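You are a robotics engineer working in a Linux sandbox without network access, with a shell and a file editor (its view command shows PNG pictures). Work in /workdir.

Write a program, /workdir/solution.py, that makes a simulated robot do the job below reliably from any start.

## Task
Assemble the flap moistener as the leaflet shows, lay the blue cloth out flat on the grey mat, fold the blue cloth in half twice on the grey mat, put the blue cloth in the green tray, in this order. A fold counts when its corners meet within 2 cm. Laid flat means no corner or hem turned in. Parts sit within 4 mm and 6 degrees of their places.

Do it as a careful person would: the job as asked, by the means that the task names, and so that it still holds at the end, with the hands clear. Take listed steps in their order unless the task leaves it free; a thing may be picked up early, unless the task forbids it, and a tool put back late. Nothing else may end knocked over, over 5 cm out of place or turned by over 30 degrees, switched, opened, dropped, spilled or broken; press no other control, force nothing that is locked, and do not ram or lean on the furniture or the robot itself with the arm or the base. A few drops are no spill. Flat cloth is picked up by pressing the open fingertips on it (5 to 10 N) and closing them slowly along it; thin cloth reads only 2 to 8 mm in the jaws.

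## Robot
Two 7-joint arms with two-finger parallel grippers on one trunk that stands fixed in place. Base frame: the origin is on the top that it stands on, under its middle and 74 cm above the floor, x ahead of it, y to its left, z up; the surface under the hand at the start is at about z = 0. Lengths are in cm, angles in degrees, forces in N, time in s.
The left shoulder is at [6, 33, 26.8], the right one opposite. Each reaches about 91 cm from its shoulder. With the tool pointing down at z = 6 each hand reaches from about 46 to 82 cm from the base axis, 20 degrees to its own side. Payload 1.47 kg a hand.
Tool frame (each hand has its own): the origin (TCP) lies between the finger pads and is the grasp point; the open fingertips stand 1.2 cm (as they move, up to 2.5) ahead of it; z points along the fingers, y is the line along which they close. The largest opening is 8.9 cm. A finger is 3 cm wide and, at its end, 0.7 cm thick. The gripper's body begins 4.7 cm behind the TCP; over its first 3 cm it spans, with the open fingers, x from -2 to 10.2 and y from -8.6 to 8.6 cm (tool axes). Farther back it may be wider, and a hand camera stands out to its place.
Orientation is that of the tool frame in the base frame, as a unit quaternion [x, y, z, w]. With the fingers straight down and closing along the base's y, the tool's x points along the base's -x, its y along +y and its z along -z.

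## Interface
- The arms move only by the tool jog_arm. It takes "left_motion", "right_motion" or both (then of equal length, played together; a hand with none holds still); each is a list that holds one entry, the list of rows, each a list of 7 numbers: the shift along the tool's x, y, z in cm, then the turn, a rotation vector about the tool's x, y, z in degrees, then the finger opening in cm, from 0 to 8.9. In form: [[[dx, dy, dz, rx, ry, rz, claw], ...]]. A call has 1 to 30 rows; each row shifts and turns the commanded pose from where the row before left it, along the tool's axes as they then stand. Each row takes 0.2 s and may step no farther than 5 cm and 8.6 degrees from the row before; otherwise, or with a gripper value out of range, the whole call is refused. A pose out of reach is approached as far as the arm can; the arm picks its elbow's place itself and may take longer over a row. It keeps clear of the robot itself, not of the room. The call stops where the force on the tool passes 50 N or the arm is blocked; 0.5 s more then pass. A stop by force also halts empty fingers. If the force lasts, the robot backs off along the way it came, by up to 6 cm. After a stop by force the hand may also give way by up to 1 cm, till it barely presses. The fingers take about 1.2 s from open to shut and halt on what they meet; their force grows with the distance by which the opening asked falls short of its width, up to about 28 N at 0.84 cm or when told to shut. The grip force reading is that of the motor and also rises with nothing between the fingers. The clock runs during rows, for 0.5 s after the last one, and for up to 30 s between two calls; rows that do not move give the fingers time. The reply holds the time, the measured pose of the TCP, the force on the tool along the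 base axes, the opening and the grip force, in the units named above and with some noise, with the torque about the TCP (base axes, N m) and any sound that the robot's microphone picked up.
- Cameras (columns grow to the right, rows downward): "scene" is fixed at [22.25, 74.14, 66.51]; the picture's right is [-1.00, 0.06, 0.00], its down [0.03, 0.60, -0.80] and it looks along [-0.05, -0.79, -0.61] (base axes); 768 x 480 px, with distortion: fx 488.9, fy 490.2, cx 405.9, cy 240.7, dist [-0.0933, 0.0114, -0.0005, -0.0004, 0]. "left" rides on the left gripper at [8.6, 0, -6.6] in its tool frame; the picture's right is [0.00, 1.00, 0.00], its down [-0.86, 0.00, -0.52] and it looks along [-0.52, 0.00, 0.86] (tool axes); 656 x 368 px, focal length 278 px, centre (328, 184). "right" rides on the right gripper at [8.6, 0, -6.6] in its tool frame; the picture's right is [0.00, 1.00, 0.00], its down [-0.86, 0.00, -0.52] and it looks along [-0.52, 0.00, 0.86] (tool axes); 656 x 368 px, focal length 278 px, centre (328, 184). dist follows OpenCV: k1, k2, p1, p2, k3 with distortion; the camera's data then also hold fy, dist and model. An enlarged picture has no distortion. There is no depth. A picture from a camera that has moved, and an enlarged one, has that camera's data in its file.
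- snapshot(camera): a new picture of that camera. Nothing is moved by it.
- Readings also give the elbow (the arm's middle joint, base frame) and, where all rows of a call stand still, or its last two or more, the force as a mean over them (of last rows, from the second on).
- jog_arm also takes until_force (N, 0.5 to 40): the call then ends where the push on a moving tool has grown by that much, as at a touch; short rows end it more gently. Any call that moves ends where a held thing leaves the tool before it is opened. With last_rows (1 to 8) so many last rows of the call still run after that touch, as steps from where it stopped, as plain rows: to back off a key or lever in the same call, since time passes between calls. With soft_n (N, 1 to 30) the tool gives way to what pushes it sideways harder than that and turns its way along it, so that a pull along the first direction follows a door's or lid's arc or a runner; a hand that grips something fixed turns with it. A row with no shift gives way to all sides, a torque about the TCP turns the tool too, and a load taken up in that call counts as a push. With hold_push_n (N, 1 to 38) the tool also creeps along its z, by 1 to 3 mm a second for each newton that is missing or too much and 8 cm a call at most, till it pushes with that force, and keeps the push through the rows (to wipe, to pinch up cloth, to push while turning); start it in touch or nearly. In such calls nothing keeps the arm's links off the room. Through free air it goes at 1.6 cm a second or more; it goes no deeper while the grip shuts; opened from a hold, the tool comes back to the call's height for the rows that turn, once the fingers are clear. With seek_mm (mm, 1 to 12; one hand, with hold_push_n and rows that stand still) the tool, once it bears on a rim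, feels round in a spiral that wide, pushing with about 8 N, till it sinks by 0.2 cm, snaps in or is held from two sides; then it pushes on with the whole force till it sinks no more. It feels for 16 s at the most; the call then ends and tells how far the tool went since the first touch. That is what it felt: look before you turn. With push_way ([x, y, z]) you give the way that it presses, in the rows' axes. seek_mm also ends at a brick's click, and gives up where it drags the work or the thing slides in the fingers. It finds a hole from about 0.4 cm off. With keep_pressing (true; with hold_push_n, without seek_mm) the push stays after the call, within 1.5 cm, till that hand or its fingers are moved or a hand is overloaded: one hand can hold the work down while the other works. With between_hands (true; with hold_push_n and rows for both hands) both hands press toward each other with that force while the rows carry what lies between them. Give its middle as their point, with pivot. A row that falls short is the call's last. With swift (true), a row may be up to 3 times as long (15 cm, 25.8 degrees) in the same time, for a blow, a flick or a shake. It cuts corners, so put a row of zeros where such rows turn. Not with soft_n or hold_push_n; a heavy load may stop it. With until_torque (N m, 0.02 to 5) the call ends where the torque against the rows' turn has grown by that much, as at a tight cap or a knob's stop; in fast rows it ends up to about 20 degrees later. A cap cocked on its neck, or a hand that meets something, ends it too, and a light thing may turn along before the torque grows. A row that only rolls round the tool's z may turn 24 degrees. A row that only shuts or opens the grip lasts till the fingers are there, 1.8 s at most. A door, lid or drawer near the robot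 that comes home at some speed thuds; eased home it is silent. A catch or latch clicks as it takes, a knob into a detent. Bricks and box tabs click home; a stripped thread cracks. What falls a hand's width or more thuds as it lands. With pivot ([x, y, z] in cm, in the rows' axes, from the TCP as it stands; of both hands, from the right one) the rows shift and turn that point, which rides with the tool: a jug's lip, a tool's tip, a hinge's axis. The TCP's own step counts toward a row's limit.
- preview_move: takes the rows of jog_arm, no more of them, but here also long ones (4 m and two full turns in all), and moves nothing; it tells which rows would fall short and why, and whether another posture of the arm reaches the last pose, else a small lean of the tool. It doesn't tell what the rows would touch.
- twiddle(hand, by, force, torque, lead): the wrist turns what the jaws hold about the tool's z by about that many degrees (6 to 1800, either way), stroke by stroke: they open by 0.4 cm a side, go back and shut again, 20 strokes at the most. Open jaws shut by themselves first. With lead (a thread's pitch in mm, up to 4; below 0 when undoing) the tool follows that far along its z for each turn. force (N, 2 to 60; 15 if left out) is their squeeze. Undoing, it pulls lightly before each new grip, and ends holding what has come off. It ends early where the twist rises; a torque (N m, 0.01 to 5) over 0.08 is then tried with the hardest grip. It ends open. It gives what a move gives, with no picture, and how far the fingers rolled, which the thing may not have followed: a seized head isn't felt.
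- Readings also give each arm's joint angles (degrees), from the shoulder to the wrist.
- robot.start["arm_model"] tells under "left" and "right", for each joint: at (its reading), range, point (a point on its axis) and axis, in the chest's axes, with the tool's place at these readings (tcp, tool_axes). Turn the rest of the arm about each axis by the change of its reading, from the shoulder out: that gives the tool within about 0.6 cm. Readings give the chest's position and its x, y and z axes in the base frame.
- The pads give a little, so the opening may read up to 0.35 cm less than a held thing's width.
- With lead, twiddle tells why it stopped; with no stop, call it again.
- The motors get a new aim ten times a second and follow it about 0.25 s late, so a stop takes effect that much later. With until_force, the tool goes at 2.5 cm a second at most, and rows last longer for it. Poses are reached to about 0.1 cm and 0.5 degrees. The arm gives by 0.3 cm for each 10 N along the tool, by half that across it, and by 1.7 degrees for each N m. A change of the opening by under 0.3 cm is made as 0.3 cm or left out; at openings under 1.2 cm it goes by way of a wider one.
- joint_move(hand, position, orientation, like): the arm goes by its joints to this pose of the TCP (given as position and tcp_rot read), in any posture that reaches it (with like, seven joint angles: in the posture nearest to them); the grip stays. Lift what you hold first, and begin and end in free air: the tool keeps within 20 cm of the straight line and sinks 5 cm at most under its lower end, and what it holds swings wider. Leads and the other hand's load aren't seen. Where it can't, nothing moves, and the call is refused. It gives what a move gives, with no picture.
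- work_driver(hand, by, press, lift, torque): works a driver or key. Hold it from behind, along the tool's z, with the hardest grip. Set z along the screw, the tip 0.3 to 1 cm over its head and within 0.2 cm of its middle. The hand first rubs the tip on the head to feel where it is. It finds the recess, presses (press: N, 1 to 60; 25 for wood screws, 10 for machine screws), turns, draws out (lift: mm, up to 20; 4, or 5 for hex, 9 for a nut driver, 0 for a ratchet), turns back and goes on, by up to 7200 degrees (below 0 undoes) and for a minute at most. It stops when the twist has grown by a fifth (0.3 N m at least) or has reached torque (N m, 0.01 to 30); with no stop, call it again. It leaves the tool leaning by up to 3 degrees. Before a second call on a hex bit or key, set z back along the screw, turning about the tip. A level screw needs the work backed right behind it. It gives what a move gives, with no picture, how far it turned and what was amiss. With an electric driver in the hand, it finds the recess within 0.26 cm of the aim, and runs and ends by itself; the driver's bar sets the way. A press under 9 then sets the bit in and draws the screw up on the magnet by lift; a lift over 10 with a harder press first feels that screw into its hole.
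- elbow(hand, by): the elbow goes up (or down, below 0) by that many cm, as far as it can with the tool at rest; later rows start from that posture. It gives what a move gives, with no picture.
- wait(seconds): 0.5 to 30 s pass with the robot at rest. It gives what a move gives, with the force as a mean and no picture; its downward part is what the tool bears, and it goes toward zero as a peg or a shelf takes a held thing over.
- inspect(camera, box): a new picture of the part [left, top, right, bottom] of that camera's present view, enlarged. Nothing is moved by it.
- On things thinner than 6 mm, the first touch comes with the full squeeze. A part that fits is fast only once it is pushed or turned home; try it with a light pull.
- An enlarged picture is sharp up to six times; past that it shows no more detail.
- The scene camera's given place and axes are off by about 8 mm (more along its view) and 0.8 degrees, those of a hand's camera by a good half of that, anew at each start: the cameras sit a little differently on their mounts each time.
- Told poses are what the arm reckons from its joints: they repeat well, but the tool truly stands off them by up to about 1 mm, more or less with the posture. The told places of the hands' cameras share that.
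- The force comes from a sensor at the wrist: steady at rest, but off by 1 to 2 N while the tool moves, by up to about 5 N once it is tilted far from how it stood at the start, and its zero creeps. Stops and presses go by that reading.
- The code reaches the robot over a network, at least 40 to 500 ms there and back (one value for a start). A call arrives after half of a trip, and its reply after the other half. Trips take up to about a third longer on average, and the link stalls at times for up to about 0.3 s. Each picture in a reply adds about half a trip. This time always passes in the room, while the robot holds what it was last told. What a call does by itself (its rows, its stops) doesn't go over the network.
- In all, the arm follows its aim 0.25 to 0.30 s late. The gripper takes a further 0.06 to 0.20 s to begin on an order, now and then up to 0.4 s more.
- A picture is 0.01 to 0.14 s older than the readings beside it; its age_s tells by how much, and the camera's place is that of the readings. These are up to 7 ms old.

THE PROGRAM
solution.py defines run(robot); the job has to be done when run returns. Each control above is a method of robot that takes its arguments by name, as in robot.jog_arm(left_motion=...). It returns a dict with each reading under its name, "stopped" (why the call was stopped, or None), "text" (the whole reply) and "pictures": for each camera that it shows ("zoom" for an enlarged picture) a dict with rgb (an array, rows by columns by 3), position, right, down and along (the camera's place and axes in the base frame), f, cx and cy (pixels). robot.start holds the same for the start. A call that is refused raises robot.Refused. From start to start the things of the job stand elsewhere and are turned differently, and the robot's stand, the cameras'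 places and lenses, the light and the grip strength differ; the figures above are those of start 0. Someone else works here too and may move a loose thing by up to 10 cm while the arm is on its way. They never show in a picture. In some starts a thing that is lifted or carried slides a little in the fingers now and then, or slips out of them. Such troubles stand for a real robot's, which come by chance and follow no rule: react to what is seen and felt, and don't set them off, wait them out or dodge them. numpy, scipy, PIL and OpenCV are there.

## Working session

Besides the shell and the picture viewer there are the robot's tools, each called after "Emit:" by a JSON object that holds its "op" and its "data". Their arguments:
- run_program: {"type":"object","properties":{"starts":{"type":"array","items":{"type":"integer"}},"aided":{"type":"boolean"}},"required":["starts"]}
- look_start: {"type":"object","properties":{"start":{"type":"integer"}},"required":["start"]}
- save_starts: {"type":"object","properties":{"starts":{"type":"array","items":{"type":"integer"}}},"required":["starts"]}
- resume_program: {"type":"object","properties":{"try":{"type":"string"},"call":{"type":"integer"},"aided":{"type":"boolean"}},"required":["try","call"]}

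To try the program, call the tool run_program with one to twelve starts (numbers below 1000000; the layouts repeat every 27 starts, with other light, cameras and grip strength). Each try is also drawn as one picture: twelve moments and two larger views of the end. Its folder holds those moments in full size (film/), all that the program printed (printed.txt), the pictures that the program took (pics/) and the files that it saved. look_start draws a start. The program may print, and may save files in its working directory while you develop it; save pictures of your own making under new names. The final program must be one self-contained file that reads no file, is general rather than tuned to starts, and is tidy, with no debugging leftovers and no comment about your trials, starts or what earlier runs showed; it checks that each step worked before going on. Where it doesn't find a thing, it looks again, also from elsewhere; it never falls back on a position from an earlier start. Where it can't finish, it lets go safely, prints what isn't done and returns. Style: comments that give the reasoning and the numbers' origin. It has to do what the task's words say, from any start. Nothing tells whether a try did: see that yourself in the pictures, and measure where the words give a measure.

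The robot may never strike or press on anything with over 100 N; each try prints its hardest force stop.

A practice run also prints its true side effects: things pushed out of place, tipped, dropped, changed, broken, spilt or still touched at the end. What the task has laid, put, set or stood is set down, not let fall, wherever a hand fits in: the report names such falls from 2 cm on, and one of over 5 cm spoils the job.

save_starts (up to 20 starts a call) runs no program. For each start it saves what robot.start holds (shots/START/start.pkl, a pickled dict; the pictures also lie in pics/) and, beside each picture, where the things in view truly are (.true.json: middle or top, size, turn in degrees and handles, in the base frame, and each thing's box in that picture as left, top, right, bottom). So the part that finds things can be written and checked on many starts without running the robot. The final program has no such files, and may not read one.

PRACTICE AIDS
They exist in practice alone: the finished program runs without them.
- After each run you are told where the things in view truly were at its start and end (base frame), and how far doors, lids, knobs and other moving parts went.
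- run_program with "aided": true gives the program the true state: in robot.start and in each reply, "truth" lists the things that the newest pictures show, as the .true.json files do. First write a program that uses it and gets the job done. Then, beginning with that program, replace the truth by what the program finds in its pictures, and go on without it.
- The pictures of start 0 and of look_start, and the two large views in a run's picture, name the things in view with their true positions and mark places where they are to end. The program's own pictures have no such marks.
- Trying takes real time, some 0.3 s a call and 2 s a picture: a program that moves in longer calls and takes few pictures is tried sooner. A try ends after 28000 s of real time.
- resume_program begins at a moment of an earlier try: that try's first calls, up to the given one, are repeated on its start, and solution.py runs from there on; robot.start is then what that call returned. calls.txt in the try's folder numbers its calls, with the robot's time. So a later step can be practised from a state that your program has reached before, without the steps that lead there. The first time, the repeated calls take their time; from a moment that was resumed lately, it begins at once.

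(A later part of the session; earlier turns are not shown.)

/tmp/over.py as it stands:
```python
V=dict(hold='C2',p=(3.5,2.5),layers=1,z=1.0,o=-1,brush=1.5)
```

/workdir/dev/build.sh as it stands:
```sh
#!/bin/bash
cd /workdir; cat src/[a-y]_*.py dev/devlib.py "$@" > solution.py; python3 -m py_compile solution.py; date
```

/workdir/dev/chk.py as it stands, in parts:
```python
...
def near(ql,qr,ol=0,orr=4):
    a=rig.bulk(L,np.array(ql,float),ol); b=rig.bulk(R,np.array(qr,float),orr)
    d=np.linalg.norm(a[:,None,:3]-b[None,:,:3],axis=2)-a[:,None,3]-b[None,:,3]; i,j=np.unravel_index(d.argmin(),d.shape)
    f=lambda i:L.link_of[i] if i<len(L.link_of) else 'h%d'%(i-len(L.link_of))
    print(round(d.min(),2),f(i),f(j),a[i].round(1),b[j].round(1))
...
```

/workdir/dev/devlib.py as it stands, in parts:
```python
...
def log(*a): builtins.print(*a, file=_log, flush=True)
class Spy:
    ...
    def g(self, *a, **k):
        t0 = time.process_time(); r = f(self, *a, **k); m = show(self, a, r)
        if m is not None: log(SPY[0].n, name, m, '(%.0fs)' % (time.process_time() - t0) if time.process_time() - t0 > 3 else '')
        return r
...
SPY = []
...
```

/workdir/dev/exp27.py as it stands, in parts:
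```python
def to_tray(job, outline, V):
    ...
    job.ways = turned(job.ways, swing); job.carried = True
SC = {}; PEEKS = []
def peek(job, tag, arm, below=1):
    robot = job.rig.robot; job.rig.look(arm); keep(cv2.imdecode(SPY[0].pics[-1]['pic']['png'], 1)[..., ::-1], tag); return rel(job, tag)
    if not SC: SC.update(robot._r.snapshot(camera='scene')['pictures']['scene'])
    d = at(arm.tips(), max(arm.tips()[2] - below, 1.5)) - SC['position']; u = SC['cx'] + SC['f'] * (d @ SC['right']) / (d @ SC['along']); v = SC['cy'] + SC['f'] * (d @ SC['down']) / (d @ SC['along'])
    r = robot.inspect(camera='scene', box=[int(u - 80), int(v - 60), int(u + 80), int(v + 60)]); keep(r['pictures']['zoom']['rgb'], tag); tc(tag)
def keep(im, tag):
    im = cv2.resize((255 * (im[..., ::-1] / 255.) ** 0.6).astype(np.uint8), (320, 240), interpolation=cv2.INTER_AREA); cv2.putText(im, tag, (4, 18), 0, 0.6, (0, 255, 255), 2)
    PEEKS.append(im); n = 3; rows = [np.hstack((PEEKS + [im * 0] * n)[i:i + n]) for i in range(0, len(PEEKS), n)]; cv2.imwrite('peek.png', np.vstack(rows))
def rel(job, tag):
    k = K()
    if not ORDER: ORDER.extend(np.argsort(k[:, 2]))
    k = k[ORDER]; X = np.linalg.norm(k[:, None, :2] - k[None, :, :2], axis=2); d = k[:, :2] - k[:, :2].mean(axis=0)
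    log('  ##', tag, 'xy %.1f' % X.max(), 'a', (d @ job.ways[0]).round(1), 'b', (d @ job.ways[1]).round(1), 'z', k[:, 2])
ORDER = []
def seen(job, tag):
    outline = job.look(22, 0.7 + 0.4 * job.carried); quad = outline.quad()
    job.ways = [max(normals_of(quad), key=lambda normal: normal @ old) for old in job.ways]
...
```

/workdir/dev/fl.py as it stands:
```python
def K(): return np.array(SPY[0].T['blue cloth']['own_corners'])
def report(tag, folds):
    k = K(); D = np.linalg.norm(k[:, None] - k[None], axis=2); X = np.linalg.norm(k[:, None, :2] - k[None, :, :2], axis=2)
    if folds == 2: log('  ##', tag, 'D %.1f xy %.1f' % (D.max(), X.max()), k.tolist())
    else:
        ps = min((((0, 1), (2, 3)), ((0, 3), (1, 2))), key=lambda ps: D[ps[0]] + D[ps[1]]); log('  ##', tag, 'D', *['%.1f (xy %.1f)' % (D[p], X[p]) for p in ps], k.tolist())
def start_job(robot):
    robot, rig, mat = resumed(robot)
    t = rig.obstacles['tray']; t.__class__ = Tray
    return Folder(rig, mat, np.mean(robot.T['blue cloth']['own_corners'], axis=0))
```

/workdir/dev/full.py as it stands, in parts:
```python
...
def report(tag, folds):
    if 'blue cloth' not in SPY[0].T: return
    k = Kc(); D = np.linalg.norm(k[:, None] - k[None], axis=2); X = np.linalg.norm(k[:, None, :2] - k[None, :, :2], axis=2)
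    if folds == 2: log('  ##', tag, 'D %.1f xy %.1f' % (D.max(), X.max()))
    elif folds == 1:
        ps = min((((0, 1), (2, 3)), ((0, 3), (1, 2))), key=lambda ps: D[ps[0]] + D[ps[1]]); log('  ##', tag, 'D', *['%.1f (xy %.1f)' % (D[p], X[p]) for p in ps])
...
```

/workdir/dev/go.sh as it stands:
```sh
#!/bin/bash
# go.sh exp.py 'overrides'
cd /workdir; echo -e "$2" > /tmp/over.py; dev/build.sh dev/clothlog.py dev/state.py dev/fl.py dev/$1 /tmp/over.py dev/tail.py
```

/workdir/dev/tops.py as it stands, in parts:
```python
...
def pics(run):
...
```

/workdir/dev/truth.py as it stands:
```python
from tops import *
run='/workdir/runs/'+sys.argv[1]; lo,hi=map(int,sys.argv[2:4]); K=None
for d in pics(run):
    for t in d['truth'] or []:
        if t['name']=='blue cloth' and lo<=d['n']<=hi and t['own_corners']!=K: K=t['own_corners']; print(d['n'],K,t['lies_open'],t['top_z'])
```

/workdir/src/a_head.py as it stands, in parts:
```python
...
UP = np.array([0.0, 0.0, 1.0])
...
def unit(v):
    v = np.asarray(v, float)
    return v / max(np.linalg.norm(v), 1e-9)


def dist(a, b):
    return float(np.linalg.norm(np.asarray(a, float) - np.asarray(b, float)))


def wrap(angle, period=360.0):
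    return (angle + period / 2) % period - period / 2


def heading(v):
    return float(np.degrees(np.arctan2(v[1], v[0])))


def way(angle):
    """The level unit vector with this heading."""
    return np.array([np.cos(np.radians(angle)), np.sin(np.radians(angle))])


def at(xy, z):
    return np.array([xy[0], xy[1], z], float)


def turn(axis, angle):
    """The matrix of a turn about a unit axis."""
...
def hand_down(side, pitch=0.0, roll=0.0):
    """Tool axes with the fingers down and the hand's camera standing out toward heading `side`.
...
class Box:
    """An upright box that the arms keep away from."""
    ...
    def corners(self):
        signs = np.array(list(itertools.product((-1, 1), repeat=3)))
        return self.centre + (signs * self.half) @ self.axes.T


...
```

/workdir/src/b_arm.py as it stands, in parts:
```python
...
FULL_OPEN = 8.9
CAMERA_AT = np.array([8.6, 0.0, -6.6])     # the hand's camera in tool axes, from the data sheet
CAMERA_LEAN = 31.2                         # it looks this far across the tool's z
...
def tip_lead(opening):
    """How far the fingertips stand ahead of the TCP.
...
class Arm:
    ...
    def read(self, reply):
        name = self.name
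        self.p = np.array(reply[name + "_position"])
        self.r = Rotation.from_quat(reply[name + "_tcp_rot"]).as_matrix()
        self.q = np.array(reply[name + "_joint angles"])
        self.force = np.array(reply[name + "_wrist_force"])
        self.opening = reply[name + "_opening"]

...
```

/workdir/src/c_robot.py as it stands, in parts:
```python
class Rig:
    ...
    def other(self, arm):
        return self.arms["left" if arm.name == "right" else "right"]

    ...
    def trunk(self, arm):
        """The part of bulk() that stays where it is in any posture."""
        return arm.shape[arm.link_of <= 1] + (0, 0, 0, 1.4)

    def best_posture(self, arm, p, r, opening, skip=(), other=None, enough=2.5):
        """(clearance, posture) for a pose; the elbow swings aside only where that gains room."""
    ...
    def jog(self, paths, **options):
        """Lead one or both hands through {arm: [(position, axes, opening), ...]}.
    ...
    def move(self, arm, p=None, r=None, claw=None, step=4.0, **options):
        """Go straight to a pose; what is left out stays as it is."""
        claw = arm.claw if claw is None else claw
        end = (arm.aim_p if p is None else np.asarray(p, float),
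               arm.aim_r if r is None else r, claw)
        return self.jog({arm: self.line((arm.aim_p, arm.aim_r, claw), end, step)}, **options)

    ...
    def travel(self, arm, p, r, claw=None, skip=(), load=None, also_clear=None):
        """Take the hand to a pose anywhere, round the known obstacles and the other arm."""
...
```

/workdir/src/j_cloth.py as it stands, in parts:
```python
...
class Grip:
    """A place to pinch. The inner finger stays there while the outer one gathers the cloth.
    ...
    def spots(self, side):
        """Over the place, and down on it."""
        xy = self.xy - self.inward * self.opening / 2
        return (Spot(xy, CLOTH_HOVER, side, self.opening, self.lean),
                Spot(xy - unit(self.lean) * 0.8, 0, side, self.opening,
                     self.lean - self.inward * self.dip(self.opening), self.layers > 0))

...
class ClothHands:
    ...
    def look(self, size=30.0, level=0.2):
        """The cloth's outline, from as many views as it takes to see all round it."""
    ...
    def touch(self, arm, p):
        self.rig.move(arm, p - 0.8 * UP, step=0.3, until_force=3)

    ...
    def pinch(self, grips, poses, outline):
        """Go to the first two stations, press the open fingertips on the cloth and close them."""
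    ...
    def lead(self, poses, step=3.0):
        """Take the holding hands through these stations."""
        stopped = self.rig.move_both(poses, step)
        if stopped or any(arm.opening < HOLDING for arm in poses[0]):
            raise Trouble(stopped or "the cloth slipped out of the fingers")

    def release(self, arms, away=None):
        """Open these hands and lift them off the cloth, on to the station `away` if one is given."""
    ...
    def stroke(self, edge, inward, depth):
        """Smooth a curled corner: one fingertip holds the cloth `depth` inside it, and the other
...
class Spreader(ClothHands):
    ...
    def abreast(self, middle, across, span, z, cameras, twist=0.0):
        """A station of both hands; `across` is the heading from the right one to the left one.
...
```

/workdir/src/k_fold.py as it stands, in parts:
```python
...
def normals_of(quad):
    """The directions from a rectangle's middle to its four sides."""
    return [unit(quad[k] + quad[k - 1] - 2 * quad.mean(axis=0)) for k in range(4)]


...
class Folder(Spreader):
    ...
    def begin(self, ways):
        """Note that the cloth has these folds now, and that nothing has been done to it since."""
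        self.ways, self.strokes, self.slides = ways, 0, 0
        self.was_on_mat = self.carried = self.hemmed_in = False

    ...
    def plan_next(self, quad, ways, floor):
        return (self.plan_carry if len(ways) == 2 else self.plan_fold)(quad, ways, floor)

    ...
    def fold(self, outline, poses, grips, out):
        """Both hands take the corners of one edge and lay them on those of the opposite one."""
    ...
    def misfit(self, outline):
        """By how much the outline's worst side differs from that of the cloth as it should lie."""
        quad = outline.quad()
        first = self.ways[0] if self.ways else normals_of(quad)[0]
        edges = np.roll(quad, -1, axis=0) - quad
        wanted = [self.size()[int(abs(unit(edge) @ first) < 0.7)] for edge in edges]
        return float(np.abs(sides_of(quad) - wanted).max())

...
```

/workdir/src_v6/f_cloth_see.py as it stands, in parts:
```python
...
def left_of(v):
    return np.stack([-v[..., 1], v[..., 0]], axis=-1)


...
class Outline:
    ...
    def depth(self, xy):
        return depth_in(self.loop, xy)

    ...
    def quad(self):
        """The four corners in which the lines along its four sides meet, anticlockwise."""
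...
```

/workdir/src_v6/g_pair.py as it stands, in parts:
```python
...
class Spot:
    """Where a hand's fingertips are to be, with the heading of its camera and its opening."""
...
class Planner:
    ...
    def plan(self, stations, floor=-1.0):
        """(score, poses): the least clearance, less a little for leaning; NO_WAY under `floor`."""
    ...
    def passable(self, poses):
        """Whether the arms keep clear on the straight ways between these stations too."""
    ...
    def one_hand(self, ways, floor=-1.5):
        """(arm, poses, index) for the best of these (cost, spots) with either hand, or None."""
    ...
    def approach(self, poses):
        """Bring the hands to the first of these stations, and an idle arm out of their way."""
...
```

View /workdir/view/a.png

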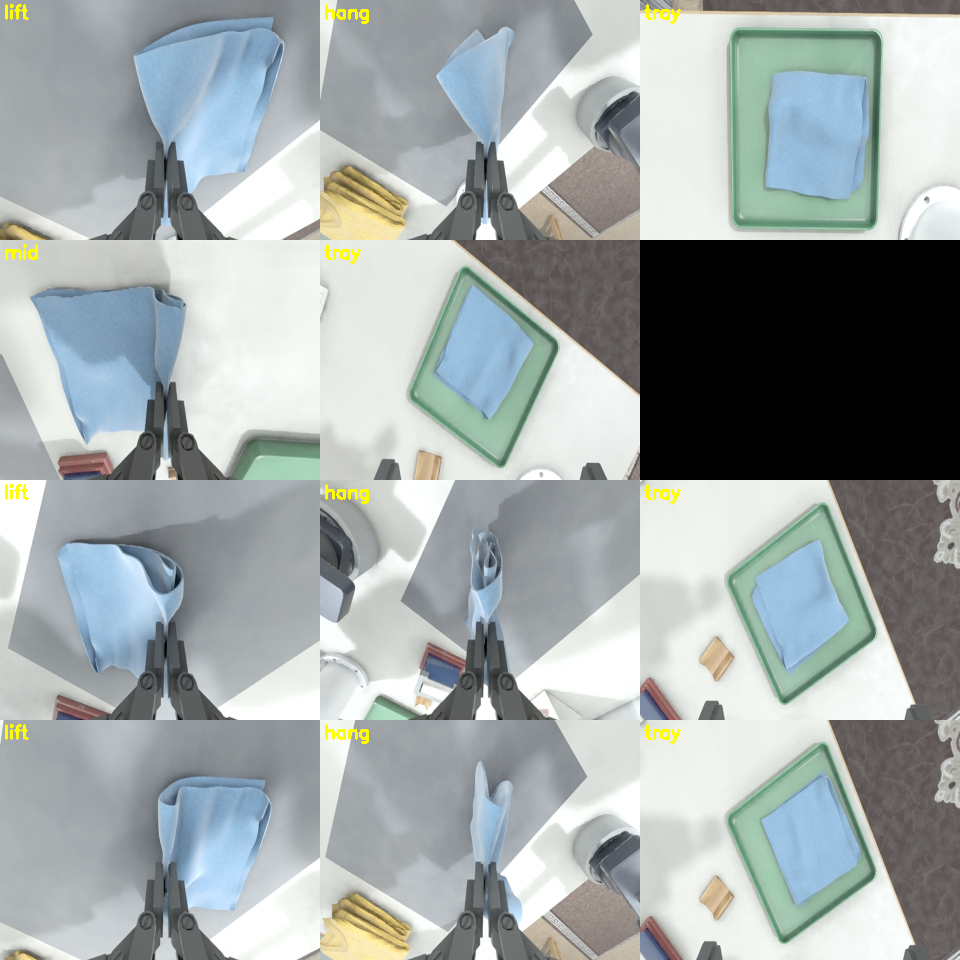

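```bash
cd /workdir/dev; cat crop.py | head -30; python3 truth.py 058_start15 200 345 | cut -c1-140;  python3 truth.py 058_start1 385 475 | cut -c1-140
```

```text
from tops import *
# crop.py cols scale run:n ... : ortho close-ups with raised contrast
rb=type('R',(),{})(); rb.start=pickle.load(open('/workdir/shots/1/start.pkl','rb')); rig=Rig(rb); ims=[];lab=[]; H=float(os.environ.get('H',11))
for a in sys.argv[3:]:
    run,ns=a.split(':'); run='/workdir/runs/'+run; M=pickle.load(open(run+'/mounts.pkl','rb')); T=None
    for d in pics(run):
        for t in d['truth'] or []:
            if t['name']=='blue cloth': T=t
        h=d['tag']
        if h in HANDS and str(d['n']) in ns.split(','):
            rig.take(d['read']); rig.arms[h].mount[:]=M[h]; v=View(d['pic'],rig.arms[h],[]); c=np.array(T['centre'][:2])
            if os.environ.get('RAW'): im=np.ascontiguousarray(v.rgb[...,::-1]); P=lambda k:v.project(np.array(k)).astype(int).tolist()
            else:
                ch=Chart(c,H,H/180); im=np.nan_to_num(np.dstack([ch.lay(v,np.float32(v.rgb[...,k]),0.8) for k in (2,1,0)])); P=lambda k:((v.on_level(v.project(np.array(k)),0.8)[:2]-c+H)/ch.step).astype(int).tolist()
            g=v.rgb[navy(v)>0.8][:,::-1].mean(0); im=np.ascontiguousarray(np.clip((im-g)*2+140,0,255).astype(np.uint8))
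            for i,k in enumerate(T['own_corners']): cv2.circle(im,P(k),3,(0,0,255),1); cv2.putText(im,str(i),(P(k)[0]+5,P(k)[1]),0,0.4,(0,255,255),1)
            ims.append(im); lab.append('%s %d'%(run.split('start')[1],d['n']))
mont(ims,int(sys.argv[1]),'/workdir/view/a.png',float(sys.argv[2]),lab)
202 [[22.4, 8.1, 0.1], [21.5, 35.5, 0.1], [48.0, 38.2, 0.1], [47.4, 12.0, 1.1]] 0.94 2.2
209 [[22.4, 8.2, 0.1], [21.5, 35.5, 0.4], [48.0, 38.2, 0.1], [47.4, 12.0, 1.1]] 0.94 2.2
219 [[49.2, 13.3, 1.3], [49.2, 38.0, 1.2], [23.3, 43.0, 0.8], [22.0, 16.2, 0.5]] 0.95 1.7
235 [[49.7, 13.3, 0.8], [50.7, 39.0, 0.8], [23.9, 43.3, 0.8], [21.6, 15.7, 0.4]] 0.98 1.1
245 [[54.9, 17.2, 0.8], [54.2, 42.0, 1.1], [27.4, 45.2, 0.8], [26.7, 17.3, 0.4]] 0.96 1.6
257 [[54.9, 17.0, 0.8], [54.3, 42.4, 1.0], [27.4, 45.2, 0.8], [26.7, 17.3, 0.4]] 0.97 1.2
264 [[55.0, 16.9, 0.1], [54.3, 42.4, 1.0], [27.4, 45.2, 0.8], [26.7, 17.4, 0.7]] 0.97 1.2
280 [[48.2, 41.2, 0.1], [50.2, 14.9, 0.1], [23.1, 10.8, 0.1], [21.6, 38.0, 0.8]] 0.97 1.7
296 [[48.5, 41.7, 0.1], [50.3, 14.6, 0.1], [23.2, 10.9, 0.1], [21.6, 38.0, 0.8]] 0.99 1.6
317 [[48.5, 41.6, 0.1], [50.4, 14.6, 0.1], [23.3, 10.9, 0.1], [21.1, 38.5, 1.0]] 0.99 1.5
325 [[48.5, 41.6, 0.1], [50.4, 14.4, 0.1], [23.3, 10.8, 0.1], [21.2, 38.5, 1.0]] 0.99 1.6
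331 [[48.6, 41.5, 0.1], [50.4, 14.4, 0.1], [23.3, 10.8, 0.1], [21.2, 38.5, 1.0]] 0.99 1.1
343 [[24.7, 37.5, 1.5], [23.3, 14.5, 1.1], [47.5, 10.5, 0.7], [46.5, 37.6, 0.1]] 0.91 2.4
389 [[55.2, 35.1, 0.1], [53.7, 9.4, 0.6], [27.2, 7.6, 0.7], [27.9, 33.8, 0.1]] 0.93 1.6
417 [[59.7, 31.8, 0.1], [57.9, 4.8, 0.5], [30.7, 4.4, 0.3], [32.2, 31.8, 0.1]] 0.96 1.2
427 [[59.6, 31.8, 0.1], [57.9, 4.8, 0.5], [30.7, 4.4, 0.3], [31.4, 32.1, 0.1]] 0.97 1.2
437 [[45.6, 28.0, 0.1], [43.5, 1.2, 0.6], [16.3, 0.9, 0.3], [17.4, 28.8, 0.1]] 0.97 1.2
453 [[45.9, 28.1, 0.1], [43.6, 1.2, 0.1], [16.5, 0.9, 0.3], [17.5, 28.7, 0.1]] 0.98 1.2
463 [[45.9, 28.1, 0.1], [43.7, 1.2, 0.1], [16.5, 0.8, 0.3], [17.5, 28.7, 0.1]] 0.98 1.2
471 [[45.9, 28.1, 0.1], [43.7, 1.3, 0.1], [16.5, 0.8, 0.3], [17.5, 28.7, 0.1]] 0.98 1.2
```

```bash
cd /workdir/dev; H=17 python3 crop.py 4 1.0 058_start15:202,219,235,257,280,325 058_start1:389,437,453,587 058_start17:564,619
```

```text
(no output)
```

View /workdir/view/a.png

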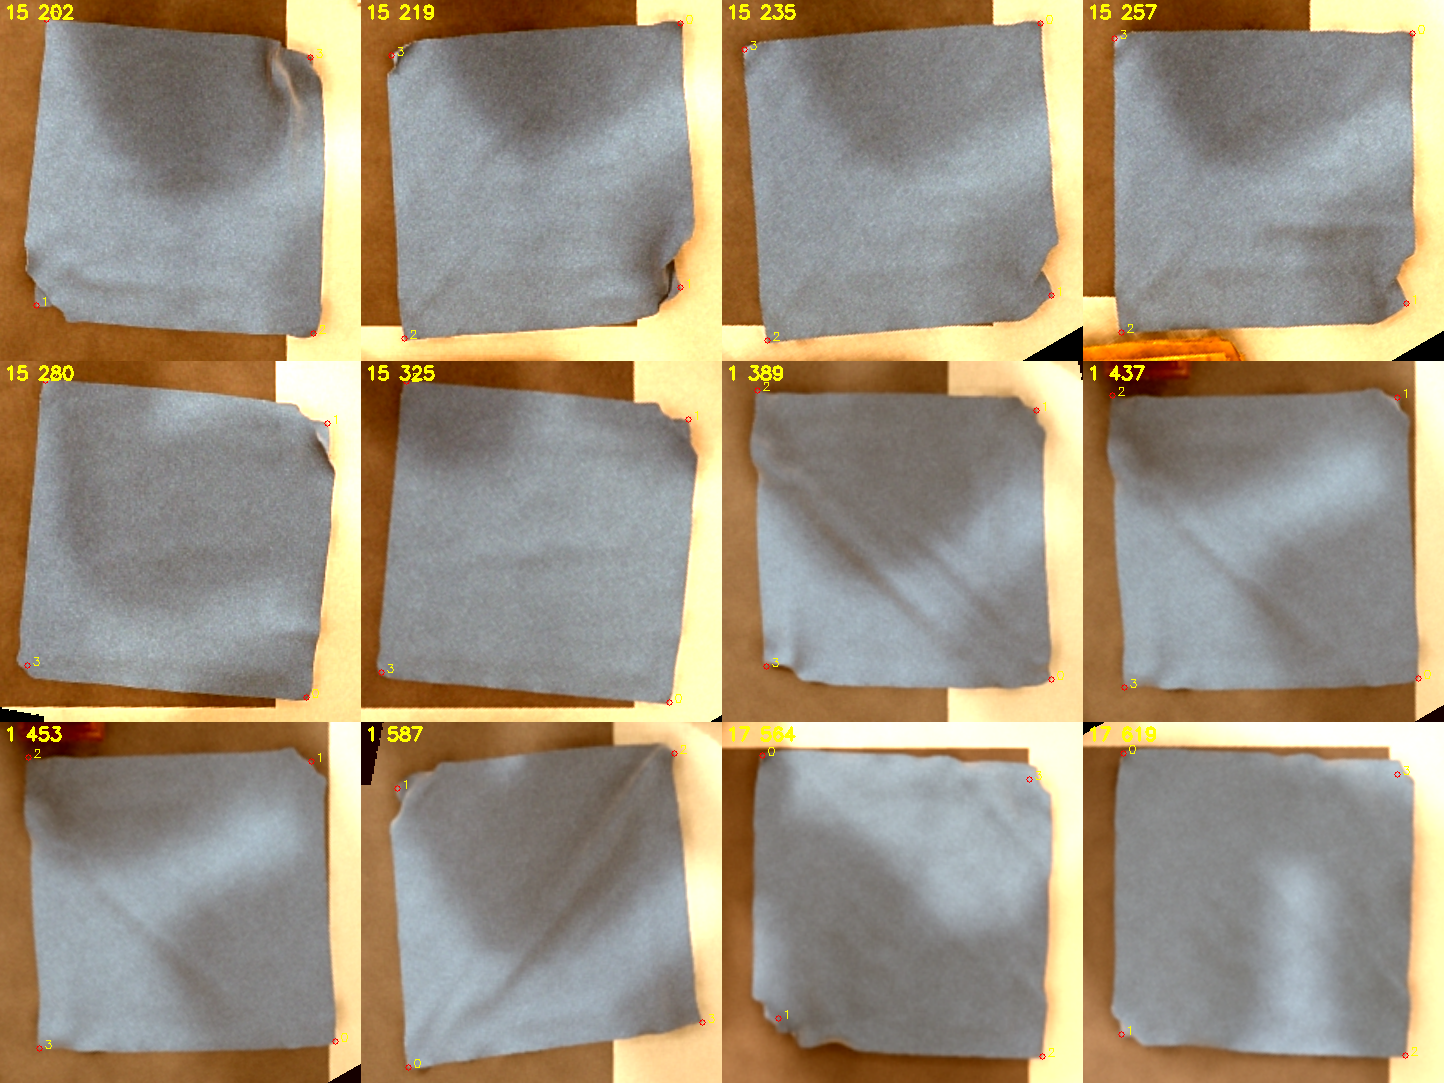

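```bash
cd /workdir/dev; python3 mkstate.py 058_start13 058_start19 058_start1 058_start15; sed -n 469,473p ../runs/058_start1/calls.txt; cat > exp28.py <<'EOF'
def tug(job, tip, inward, travel, narrow=3.5, push=5, lean=0.0, inner=0.0):
    """outer fingertip's middle on `tip`; `inner` = how far the inner finger moves inward"""
    wide = narrow + travel + inner; a = tip + inward * (narrow / 2 + 0.35); b = a - inward * (travel - inner) / 2
    found = job.planner.one_hand([(0, [Spot(xy, z, side, opening, (0, 0), z == 0) for xy, z, opening in ((a, 7, narrow), (a, 0, narrow), (b, 0, wide), (b, 7, wide))]) for side in (heading(inward) + 90, heading(inward) - 90)])
    if found is None: return log('no tug')
    arm, poses, _ = found; job.planner.approach(poses)
    p, r = poses[1][arm][0], turn(at(left_of(inward), 0), lean) @ poses[1][arm][1]
    job.rig.move(arm, p + 2.5 * UP, r); job.touch(arm, p); start = arm.aim_p
    job.rig.jog({arm: [(start + at(b - a, 0) * s + r[:, 2] * (tip_lead(narrow) - tip_lead(narrow + (wide - narrow) * s)), r, narrow + (wide - narrow) * s) for s in (0, 0, *np.linspace(0, 1, int(2 * (wide - narrow)) + 2), 1, 1)]}, hold_push_n=push)
    job.release([arm], poses[-1])
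def state(job, tag):
    o = job.look(34, 0.2); q = o.quad(); k = K(); out = {}
    for i in range(4):
        c = q[np.linalg.norm(q - k[i, :2], axis=1).argmin()]; inward = unit(q.mean(axis=0) - c); near = o.loop[np.linalg.norm(o.loop - c, axis=1) < 6]
        out[i] = (c, inward, -o.depth(c), (k[i, :2] - c) @ inward, k[i, 2], near[np.linalg.norm(near - c, axis=1).argmin()])
    log('  ##', tag, *['| %d cut %.1f s %.1f z %.1f' % (i, *v[2:5]) for i, v in out.items()], '| open', SPY[0].T['blue cloth']['lies_open'], q.mean(axis=0).round(1))
    return o, out
def damage(job, o, c, inward, pinch):
    grip = Grip(c, inward, pinch)
    found = job.planner.one_hand([(0, [*grip.spots(side), Spot(grip.xy + inward * 3, 7, side), Spot(grip.xy + inward * 1.5, 4, side), Spot(grip.xy, 0.6, side), Spot(grip.xy, 7, side)]) for side in grip.sides])
    if found is None: return log('no damage')
    arm, poses, _ = found; job.pinch({arm: grip}, poses, o); job.lead(poses[2:5], 2.0); job.release([arm], poses[-1])
def run(robot):
    job = start_job(robot); log(V); o, st = state(job, 'begin')
    for op, i, *args in V['ops']:
        c, inward, cut, s, z, tip = st[i]
        if op == 'tug': tug(job, tip + inward * args[0], inward, cut + args[1], *args[2:])
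        if op == 'pull': tug(job, c + inward * (args[0] - 6.2), inward, -args[1], 5.5, 4, 3, args[1])
        if op == 'stroke': job.stroke(c, inward, max(2 * cut + 3.2, 6.5))
        if op == 'damage': damage(job, o, c, inward, args[0])
        o, st = state(job, '%s %d %s' % (op, i, args))
EOF
./go.sh exp28.py "V=dict(ops=[('tug',1,0.2,0.5),('tug',1,0.2,0.5),('damage',0,(3.6,3.9)),('tug',0,0.2,0.5),('damage',2,(3.6,3.9)),('tug',2,0.2,0.5)])"
```

```text
469 1012.6 s jog_arm
470 1015.4 s jog_arm
471 1015.5 s snapshot
472 1019.5 s jog_arm
473 1022.8 s jog_arm
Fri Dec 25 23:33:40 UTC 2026
```

Emit:
{"op": "resume_program", "data": {"try": "058_start1", "call": 471, "aided": true}}

```text
start 1: the program ran to its end; ended at 1115 s after 56 calls; force stops 0; side effects: none; picture: runs/068_start1/film.png
truly, at the start (base frame, cm): moistener foot middle [19.8, -6.2, 0.8], turned -89.0 degrees; blue well middle [42.1, -23.9, 2.6], turned -5.0 degrees; felt wick middle [42.5, -6.4, 0.9], turned 162.0 degrees; white roller middle [27.7, -20.9, 2.2], turned -4.0 degrees; steel collar middle [14.1, -21.6, 0.6], turned -102.0 degrees; blue cloth middle [25.2, 21.4, 2.3], its own corners [[20.6, 22.4, 0.1], [25.5, 10.9, 0.2], [22.1, 20.7, 4.4], [19.8, 28.8, 0.1]], 22% lying open; grey mat top [28.3, 19.0, 0.0], turned -90.0 degrees; green tray top [26.7, -42.4, 0.4], turned -93.0 degrees; roller chock middle [27.9, -20.9, 0.6], turned -94.0 degrees; moistener leaflet middle [62.1, -18.4, 13.3], turned -82.0 degrees; green tray middle [26.7, -42.4, 1.1], turned -93.0 degrees
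truly, at the end (base frame, cm): moistener foot middle [19.8, -6.2, 0.8], turned -89.0 degrees; blue well middle [19.7, -6.2, 3.6], turned -89.0 degrees; white roller middle [19.7, -6.1, 5.2], turned 1.0 degrees; steel collar middle [19.7, -6.1, 6.0], turned 91.0 degrees; blue cloth middle [31.0, 14.8, 0.2], its own corners [[45.7, 28.2, 0.1], [43.3, 1.0, 0.2], [17.3, 1.5, 0.7], [17.9, 28.8, 0.1]], 95% lying open; grey mat top [28.3, 19.0, 0.0], turned -90.0 degrees; green tray top [26.7, -42.4, 0.4], turned -93.0 degrees; yellow t-shirt middle [28.8, 54.4, 5.2], its own corners (two of the hem, then the upper outer ends) [[38.5, 57.5, 4.9], [38.2, 51.0, 5.5], [31.6, 48.8, 5.0], [31.0, 60.0, 5.0]], the middle of its top edge [38.7, 54.5, 4.7], 28% lying open
```

```bash
cd /workdir; grep -h "^{\|##\|pinched\|Trouble\|Error\|^no" runs/068_start1/log.txt | cut -c1-200; cat runs/058_start{0,4,6,20}/log.txt | wc
```

```text
{'ops': [('tug', 1, 0.2, 0.5), ('tug', 1, 0.2, 0.5), ('damage', 0, (3.6, 3.9)), ('tug', 0, 0.2, 0.5), ('damage', 2, (3.6, 3.9)), ('tug', 2, 0.2, 0.5)]}
  ## begin | 0 cut 0.6 s 0.1 z 0.1 | 1 cut 1.7 s 1.6 z 0.1 | 2 cut 0.5 s 0.4 z 0.3 | 3 cut 0.5 s 0.1 z 0.1 | open 0.98 [31.  14.7]
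  ## tug 1 [0.2, 0.5] | 0 cut 0.7 s 0.3 z 0.1 | 1 cut 1.6 s 1.5 z 0.1 | 2 cut 0.4 s 0.3 z 0.3 | 3 cut 0.5 s 0.1 z 0.1 | open 0.97 [31.  14.7]
  ## tug 1 [0.2, 0.5] | 0 cut 0.6 s 0.2 z 0.1 | 1 cut 1.7 s 1.6 z 0.1 | 2 cut 0.5 s 0.4 z 0.3 | 3 cut 0.5 s 0.1 z 0.1 | open 0.98 [31.  14.7]
29 pinched left +0.0 [43.   26.01  0.18] o 0.21 f [1.3 2.9 7.5] 
  ## damage 0 [(3.6, 3.9)] | 0 cut 1.1 s 0.7 z 0.1 | 1 cut 1.7 s 1.6 z 0.1 | 2 cut 0.6 s 0.5 z 0.3 | 3 cut 0.5 s 0.1 z 0.1 | open 0.95 [31.1 14.7]
  ## tug 0 [0.2, 0.5] | 0 cut 0.5 s -0.1 z 0.1 | 1 cut 1.6 s 1.6 z 0.1 | 2 cut 0.5 s 0.5 z 0.3 | 3 cut 0.6 s 0.2 z 0.1 | open 0.95 [31.2 14.8]
49 pinched right +0.0 [18.44  4.2   0.28] o 0.21 f [-1.4 -1.1  6.8] 
  ## damage 2 [(3.6, 3.9)] | 0 cut 0.6 s 0.1 z 0.1 | 1 cut 1.7 s 1.7 z 0.2 | 2 cut 1.3 s 1.1 z 0.7 | 3 cut 0.6 s 0.1 z 0.1 | open 0.95 [31.  14.8]
no tug
  ## tug 2 [0.2, 0.5] | 0 cut 0.5 s 0.1 z 0.1 | 1 cut 1.7 s 1.7 z 0.2 | 2 cut 1.3 s 1.1 z 0.7 | 3 cut 0.6 s 0.2 z 0.1 | open 0.95 [31.  14.8]
    173    2296   12433
```

```bash
cd /workdir/dev; python3 - <<'EOF'
s=open('exp28.py').read()
s=s.replace("def run(robot):","""PEEKS = []
def side_view(job, c, inward, tag):
    best = None
    for arm in job.arms:
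        for sense, down in itertools.product((90, -90), (25, 35)):
            ahead = way(heading(inward) + sense); look = at(ahead * np.cos(np.radians(down)), -np.sin(np.radians(down)))
            r = hand_down(heading(-ahead), 0); r = turn(at(left_of(ahead), 0), -(90 - down - CAMERA_LEAN)) @ r
            eye = at(c + inward * 1.5, 0.5) - look * 28; p = eye - r @ CAMERA_AT
            room = job.rig.best_posture(arm, p, r, FULL_OPEN, (), job.rig.trunk(job.rig.other(arm)))[0] - down / 20
            if best is None or room > best[0]: best = (room, arm, p, r)
    _, arm, p, r = best
    try:
        job.rig.travel(arm, p, r, FULL_OPEN); v = job.rig.look(arm, Box(c + inward * 2, 0, 7, 7, 2).corners()); im = v.rgb
    except Exception as e: return log('no side view', e)
    im = cv2.resize((255 * (im[..., ::-1] / 255.) ** 0.6).astype(np.uint8), (400, 260), interpolation=cv2.INTER_AREA); cv2.putText(im, tag, (4, 18), 0, 0.6, (0, 255, 255), 2)
    PEEKS.append(im); n = 3; rows = [np.hstack((PEEKS + [im * 0] * n)[i:i + n]) for i in range(0, len(PEEKS), n)]; cv2.imwrite('peek.png', np.vstack(rows))
def run(robot):""")
s=s.replace("        if op == 'tug'","        if op == 'side': side_view(job, c, inward, '%d s%.1f z%.1f' % (i, s, z)); continue\n        if op == 'tug'")
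open('exp28.py','w').write(s)
EOF
grep -n "def hand_down" -A8 ../src/a_head.py; ./go.sh exp28.py "V=dict(ops=[('side',1),('pull',1,3.6,2.5),('side',1),('tug',1,0.2,0.5),('side',1)])"
```

```text
72:def hand_down(side, pitch=0.0, roll=0.0):
73-    """Tool axes with the fingers down and the hand's camera standing out toward heading `side`.
74-
75-    A positive pitch swings the fingertips toward the camera's side, a positive roll swings
76-    them toward the tool's -y.
77-    """
78-    flip = np.diag([1.0, -1.0, -1.0])
79-    return turn(UP, side) @ flip @ turn((0, 1, 0), pitch) @ turn((1, 0, 0), roll)
80-
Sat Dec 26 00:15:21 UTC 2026
```

Emit:
{"op": "resume_program", "data": {"try": "058_start1", "call": 471, "aided": true}}

```text
start 1: the program ran to its end; ended at 1081 s after 32 calls; force stops 0; side effects: none; picture: runs/069_start1/film.png
truly, at the start (base frame, cm): moistener foot middle [19.8, -6.2, 0.8], turned -89.0 degrees; blue well middle [42.1, -23.9, 2.6], turned -5.0 degrees; felt wick middle [42.5, -6.4, 0.9], turned 162.0 degrees; white roller middle [27.7, -20.9, 2.2], turned -4.0 degrees; steel collar middle [14.1, -21.6, 0.6], turned -102.0 degrees; blue cloth middle [25.2, 21.4, 2.3], its own corners [[20.6, 22.4, 0.1], [25.5, 10.9, 0.2], [22.1, 20.7, 4.4], [19.8, 28.8, 0.1]], 22% lying open; grey mat top [28.3, 19.0, 0.0], turned -90.0 degrees; green tray top [26.7, -42.4, 0.4], turned -93.0 degrees; roller chock middle [27.9, -20.9, 0.6], turned -94.0 degrees; moistener leaflet middle [62.1, -18.4, 13.3], turned -82.0 degrees; green tray middle [26.7, -42.4, 1.1], turned -93.0 degrees
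truly, at the end (base frame, cm): moistener foot middle [19.8, -6.2, 0.8], turned -89.0 degrees; blue well middle [19.7, -6.2, 3.6], turned -89.0 degrees; white roller middle [19.7, -6.1, 5.2], turned 1.0 degrees; steel collar middle [19.7, -6.1, 6.0], turned 91.0 degrees; blue cloth middle [31.0, 14.7, 0.2], its own corners [[45.9, 28.1, 0.1], [44.7, 0.3, 0.5], [16.6, 0.8, 0.3], [17.5, 28.7, 0.1]], 98% lying open; grey mat top [28.3, 19.0, 0.0], turned -90.0 degrees; green tray top [26.7, -42.4, 0.4], turned -93.0 degrees; roller chock middle [27.8, -20.9, 0.6], turned -94.0 degrees; moistener leaflet middle [62.1, -18.4, 13.3], turned -82.0 degrees; green tray middle [26.7, -42.4, 1.1], turned -93.0 degrees
```

```bash
cd /workdir; R=$(ls -d runs/* | tail -1); echo $R; grep -h "^{\|##\|pinched\|Trouble\|Error\|^no" $R/log.txt | cut -c1-200; cp $R/peek.png view/a.png
```

```text
runs/069_start1
{'ops': [('side', 1), ('pull', 1, 3.6, 2.5), ('side', 1), ('tug', 1, 0.2, 0.5), ('side', 1)]}
  ## begin | 0 cut 0.6 s 0.1 z 0.1 | 1 cut 1.7 s 1.6 z 0.1 | 2 cut 0.5 s 0.4 z 0.3 | 3 cut 0.5 s 0.1 z 0.1 | open 0.98 [31.  14.7]
  ## pull 1 [3.6, 2.5] | 0 cut 0.6 s 0.4 z 0.1 | 1 cut 1.5 s 1.5 z 0.4 | 2 cut 0.5 s 0.3 z 0.3 | 3 cut 0.6 s 0.2 z 0.1 | open 0.97 [31.  14.8]
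  ## tug 1 [0.2, 0.5] | 0 cut 0.7 s 0.2 z 0.1 | 1 cut 0.1 s 0.1 z 0.5 | 2 cut 0.5 s 0.5 z 0.3 | 3 cut 0.5 s 0.1 z 0.1 | open 0.98 [31.  14.7]
```

View /workdir/view/a.png

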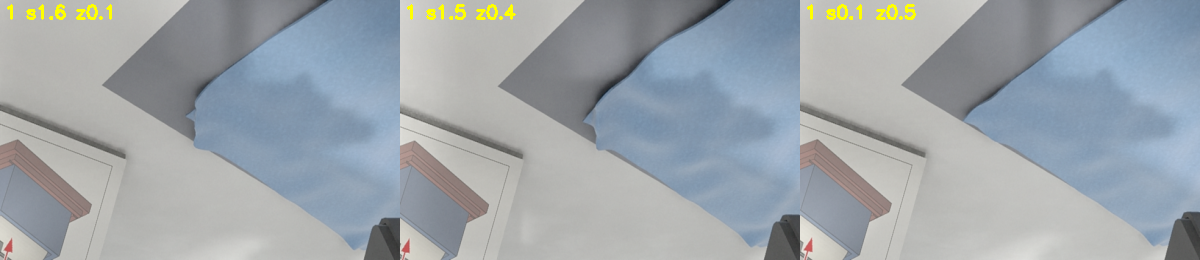

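```bash
cd /workdir/dev; cat > exp29.py <<'EOF'
class Ridge(Grip):
    def __init__(self, middle, across, opening):
        super().__init__(middle, across, (opening, opening / 2))
    def closing(self, p, r, opening):
        return [(p + r[:, 2] * (tip_lead(opening) - tip_lead(gap)), r, gap) for gap in (opening, *np.linspace(opening, 0, int(3 * opening)), 0)]
def halve(job, outline, V):
    quad = outline.quad(); middle = quad.mean(axis=0); best = (-9, None)
    for k in range(4):
        ends = [(quad[k] + quad[k - 1]) / 2, (quad[k - 2] + quad[k - 3]) / 2]; along = unit(ends[0] - ends[1]); across = heading(along)
        if abs(wrap(across - V['across'])) > 45: continue
        marks = [ends[0] - along * V['inset'], ends[1] + along * V['inset']]; span = dist(*marks)
        grips = {arm: Ridge(m + left_of(along) * V.get('err', 0), left_of(along), V['open']) for arm, m in zip(job.arms, marks)}
        for cameras in itertools.product((0, 180), repeat=2):
            down = [dict(zip(job.arms, s)) for s in zip(*(g.spots(across + c) for g, c in zip(grips.values(), cameras)))]
            bed, toward = np.array(V['bed'][:2]), way(V['bed'][2]); hang = 13.0; end = bed + toward * (7.1 - 1.0); ac = min((V['bed'][2] + 90, V['bed'][2] - 90), key=lambda a: abs(wrap(a - across))); ac = across + wrap(ac - across)
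            st = down + [job.abreast(middle, across, span - 0.3, z, cameras) for z in (8, hang + 5)]
            st += [job.abreast(end - toward * back, ac, span - 0.3, z, cameras) for back, z in ((hang + V['run'], hang + 5), (hang + V['run'] - 0.5, hang + 1.5), (0.55 * hang + V['run'] / 2, 0.7 * hang), (2, 5), (0, 1.0))]
            score, poses = job.planner.plan(st, best[0])
            if poses is not None and score > best[0] and job.planner.passable(poses): best = (score, poses, grips, toward, bed)
    _, poses, grips, toward, bed = best; log('halve score', best[0])
    job.pinch(grips, poses, outline); job.lead(poses[2:4], 2.0); peek(job, 'hang', job.arms[0]); job.lead(poses[4:], 2.0); job.release(job.arms, poses[-3]); job.centre = bed; job.begin([-toward])
def look(job, tag):
    n = len(job.ways); o = job.look((34, 29.9, 22)[n], (0.2, 0.4, 0.7)[n]); q = o.quad(); job.ways = [max(normals_of(q), key=lambda normal: normal @ old) for old in job.ways]
    if n: report(tag + ' misfit %.1f' % job.misfit(o), n); keep(cv2.imdecode(SPY[0].pics[-1]['pic']['png'], 1)[..., ::-1], tag)
    return o
def run(robot):
    job = start_job(robot); log(V)
    if V.get('cure', 1):
        o, st = state(job, 'begin'); c, inward, cut, s, z, tip = st[1]; tug(job, c + inward * (3.6 - 6.2), inward, -2.5, 5.5, 4, 3, 2.5); tug(job, tip + inward * 0.2, inward, cut + 0.5); state(job, 'cured')
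    halve(job, look(job, 'flat'), V); o = look(job, 'half')
    if V.get('more'):
        score, *plan = job.plan_next(o.quad(), job.ways, -3); log('fold2', score); job.fold(o, *plan); o = look(job, 'quarter')
        to_tray(job, o, dict(hold='C2', p=(3.5, 2.5), layers=1, z=1.0, o=-0.3, run=3)); look(job, 'tray')
EOF
cat exp27.py exp28.py exp29.py | sed 's/return rel(job, tag)/return tc(tag)/' > exp29all.py; ./go.sh exp29all.py "V=dict(across=90,inset=2.0,open=4.0,bed=(32,15,0),run=3,more=1)"
```

```text
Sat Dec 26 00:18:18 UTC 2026
```

Emit:
{"op": "resume_program", "data": {"try": "058_start1", "call": 471, "aided": true}}

```text
start 1: the program ran to its end; ended at 1165 s after 70 calls; force stops 0; side effects: none; picture: runs/070_start1/film.png
truly, at the start (base frame, cm): moistener foot middle [19.8, -6.2, 0.8], turned -89.0 degrees; blue well middle [42.1, -23.9, 2.6], turned -5.0 degrees; felt wick middle [42.5, -6.4, 0.9], turned 162.0 degrees; white roller middle [27.7, -20.9, 2.2], turned -4.0 degrees; steel collar middle [14.1, -21.6, 0.6], turned -102.0 degrees; blue cloth middle [25.2, 21.4, 2.3], its own corners [[20.6, 22.4, 0.1], [25.5, 10.9, 0.2], [22.1, 20.7, 4.4], [19.8, 28.8, 0.1]], 22% lying open; grey mat top [28.3, 19.0, 0.0], turned -90.0 degrees; green tray top [26.7, -42.4, 0.4], turned -93.0 degrees; roller chock middle [27.9, -20.9, 0.6], turned -94.0 degrees; moistener leaflet middle [62.1, -18.4, 13.3], turned -82.0 degrees; green tray middle [26.7, -42.4, 1.1], turned -93.0 degrees
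truly, at the end (base frame, cm): moistener foot middle [19.8, -6.2, 0.8], turned -89.0 degrees; blue well middle [19.7, -6.2, 3.6], turned -89.0 degrees; white roller middle [19.7, -6.1, 5.2], turned 1.0 degrees; steel collar middle [19.7, -6.1, 6.0], turned 91.0 degrees; blue cloth middle [26.1, -43.1, 1.2], its own corners [[21.1, -36.1, 3.6], [20.9, -36.6, 1.4], [21.6, -39.3, 3.3], [19.6, -38.3, 3.0]], 25% lying open; grey mat top [28.3, 19.0, 0.0], turned -90.0 degrees; green tray top [26.7, -42.4, 0.4], turned -93.0 degrees; green tray middle [26.7, -42.4, 1.1], turned -93.0 degrees; roller chock middle [27.8, -20.9, 0.6], turned -94.0 degrees; yellow t-shirt middle [28.8, 54.4, 5.2], its own corners (two of the hem, then the upper outer ends) [[38.5, 57.5, 4.9], [38.2, 51.0, 5.5], [31.6, 48.8, 5.0], [31.0, 60.0, 5.0]], the middle of its top edge [38.7, 54.5, 4.7], 28% lying open; folded yellow t-shirt middle [30.1, 54.2, 1.0], turned -91.0 degrees
```

```bash
cd /workdir; R=$(ls -d runs/* | tail -1); echo $R; grep -h "^{\|##\|pinched\|Trouble\|Error\|^no\|score\|fold2" $R/log.txt | cut -c1-200; cp $R/peek.png view/a.png
```

```text
runs/070_start1
{'across': 90, 'inset': 2.0, 'open': 4.0, 'bed': (32, 15, 0), 'run': 3, 'more': 1}
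  ## begin | 0 cut 0.6 s 0.1 z 0.1 | 1 cut 1.7 s 1.6 z 0.1 | 2 cut 0.5 s 0.4 z 0.3 | 3 cut 0.5 s 0.1 z 0.1 | open 0.98 [31.  14.7]
  ## cured | 0 cut 0.7 s 0.2 z 0.1 | 1 cut 0.3 s 0.3 z 0.4 | 2 cut 0.6 s 0.6 z 0.3 | 3 cut 0.6 s 0.1 z 0.1 | open 0.98 [31.  14.7]
halve score 2.0
29 pinched left +0.0 [31.78 26.89  0.2 ] o 0.24 f [-1.2  2.2  9.8] 
30 pinched right +0.0 [30.25  2.57  0.15] o 0.48 f [ 0.3 -0.4  6.8] 
  ## half misfit 1.3 D 1.5 (xy 1.3) 1.7 (xy 1.3) [[26.0, 29.5, 0.3], [25.9, 1.8, 0.9], [26.1, 0.5, 2.0], [25.3, 28.4, 1.0]]
fold2 0.028950563559294595
45 pinched left +0.0 [36.73 26.5   0.63] o 0.27 f [0.1 3.6 5.5] 
47 pinched right +0.0 [27.89 27.06  0.15] o 0.33 f [-0.8  1.   6.8] 
  ## quarter misfit 0.8 D 2.9 xy 2.7 [[27.1, -0.3, 1.3], [25.3, 1.7, 0.1], [25.8, 0.6, 0.5], [26.5, 0.8, 1.2]]
score 1.7675741236297817 right -92.97035054808735
60 pinched right +0.0 [32.58 11.79  0.26] o 0.33 f [0.9 1.3 7.1] 
  ## tray misfit 0.8 D 3.4 xy 3.2 [[21.1, -36.1, 3.6], [20.9, -36.6, 1.4], [21.6, -39.3, 3.3], [19.6, -38.3, 3.0]]
```

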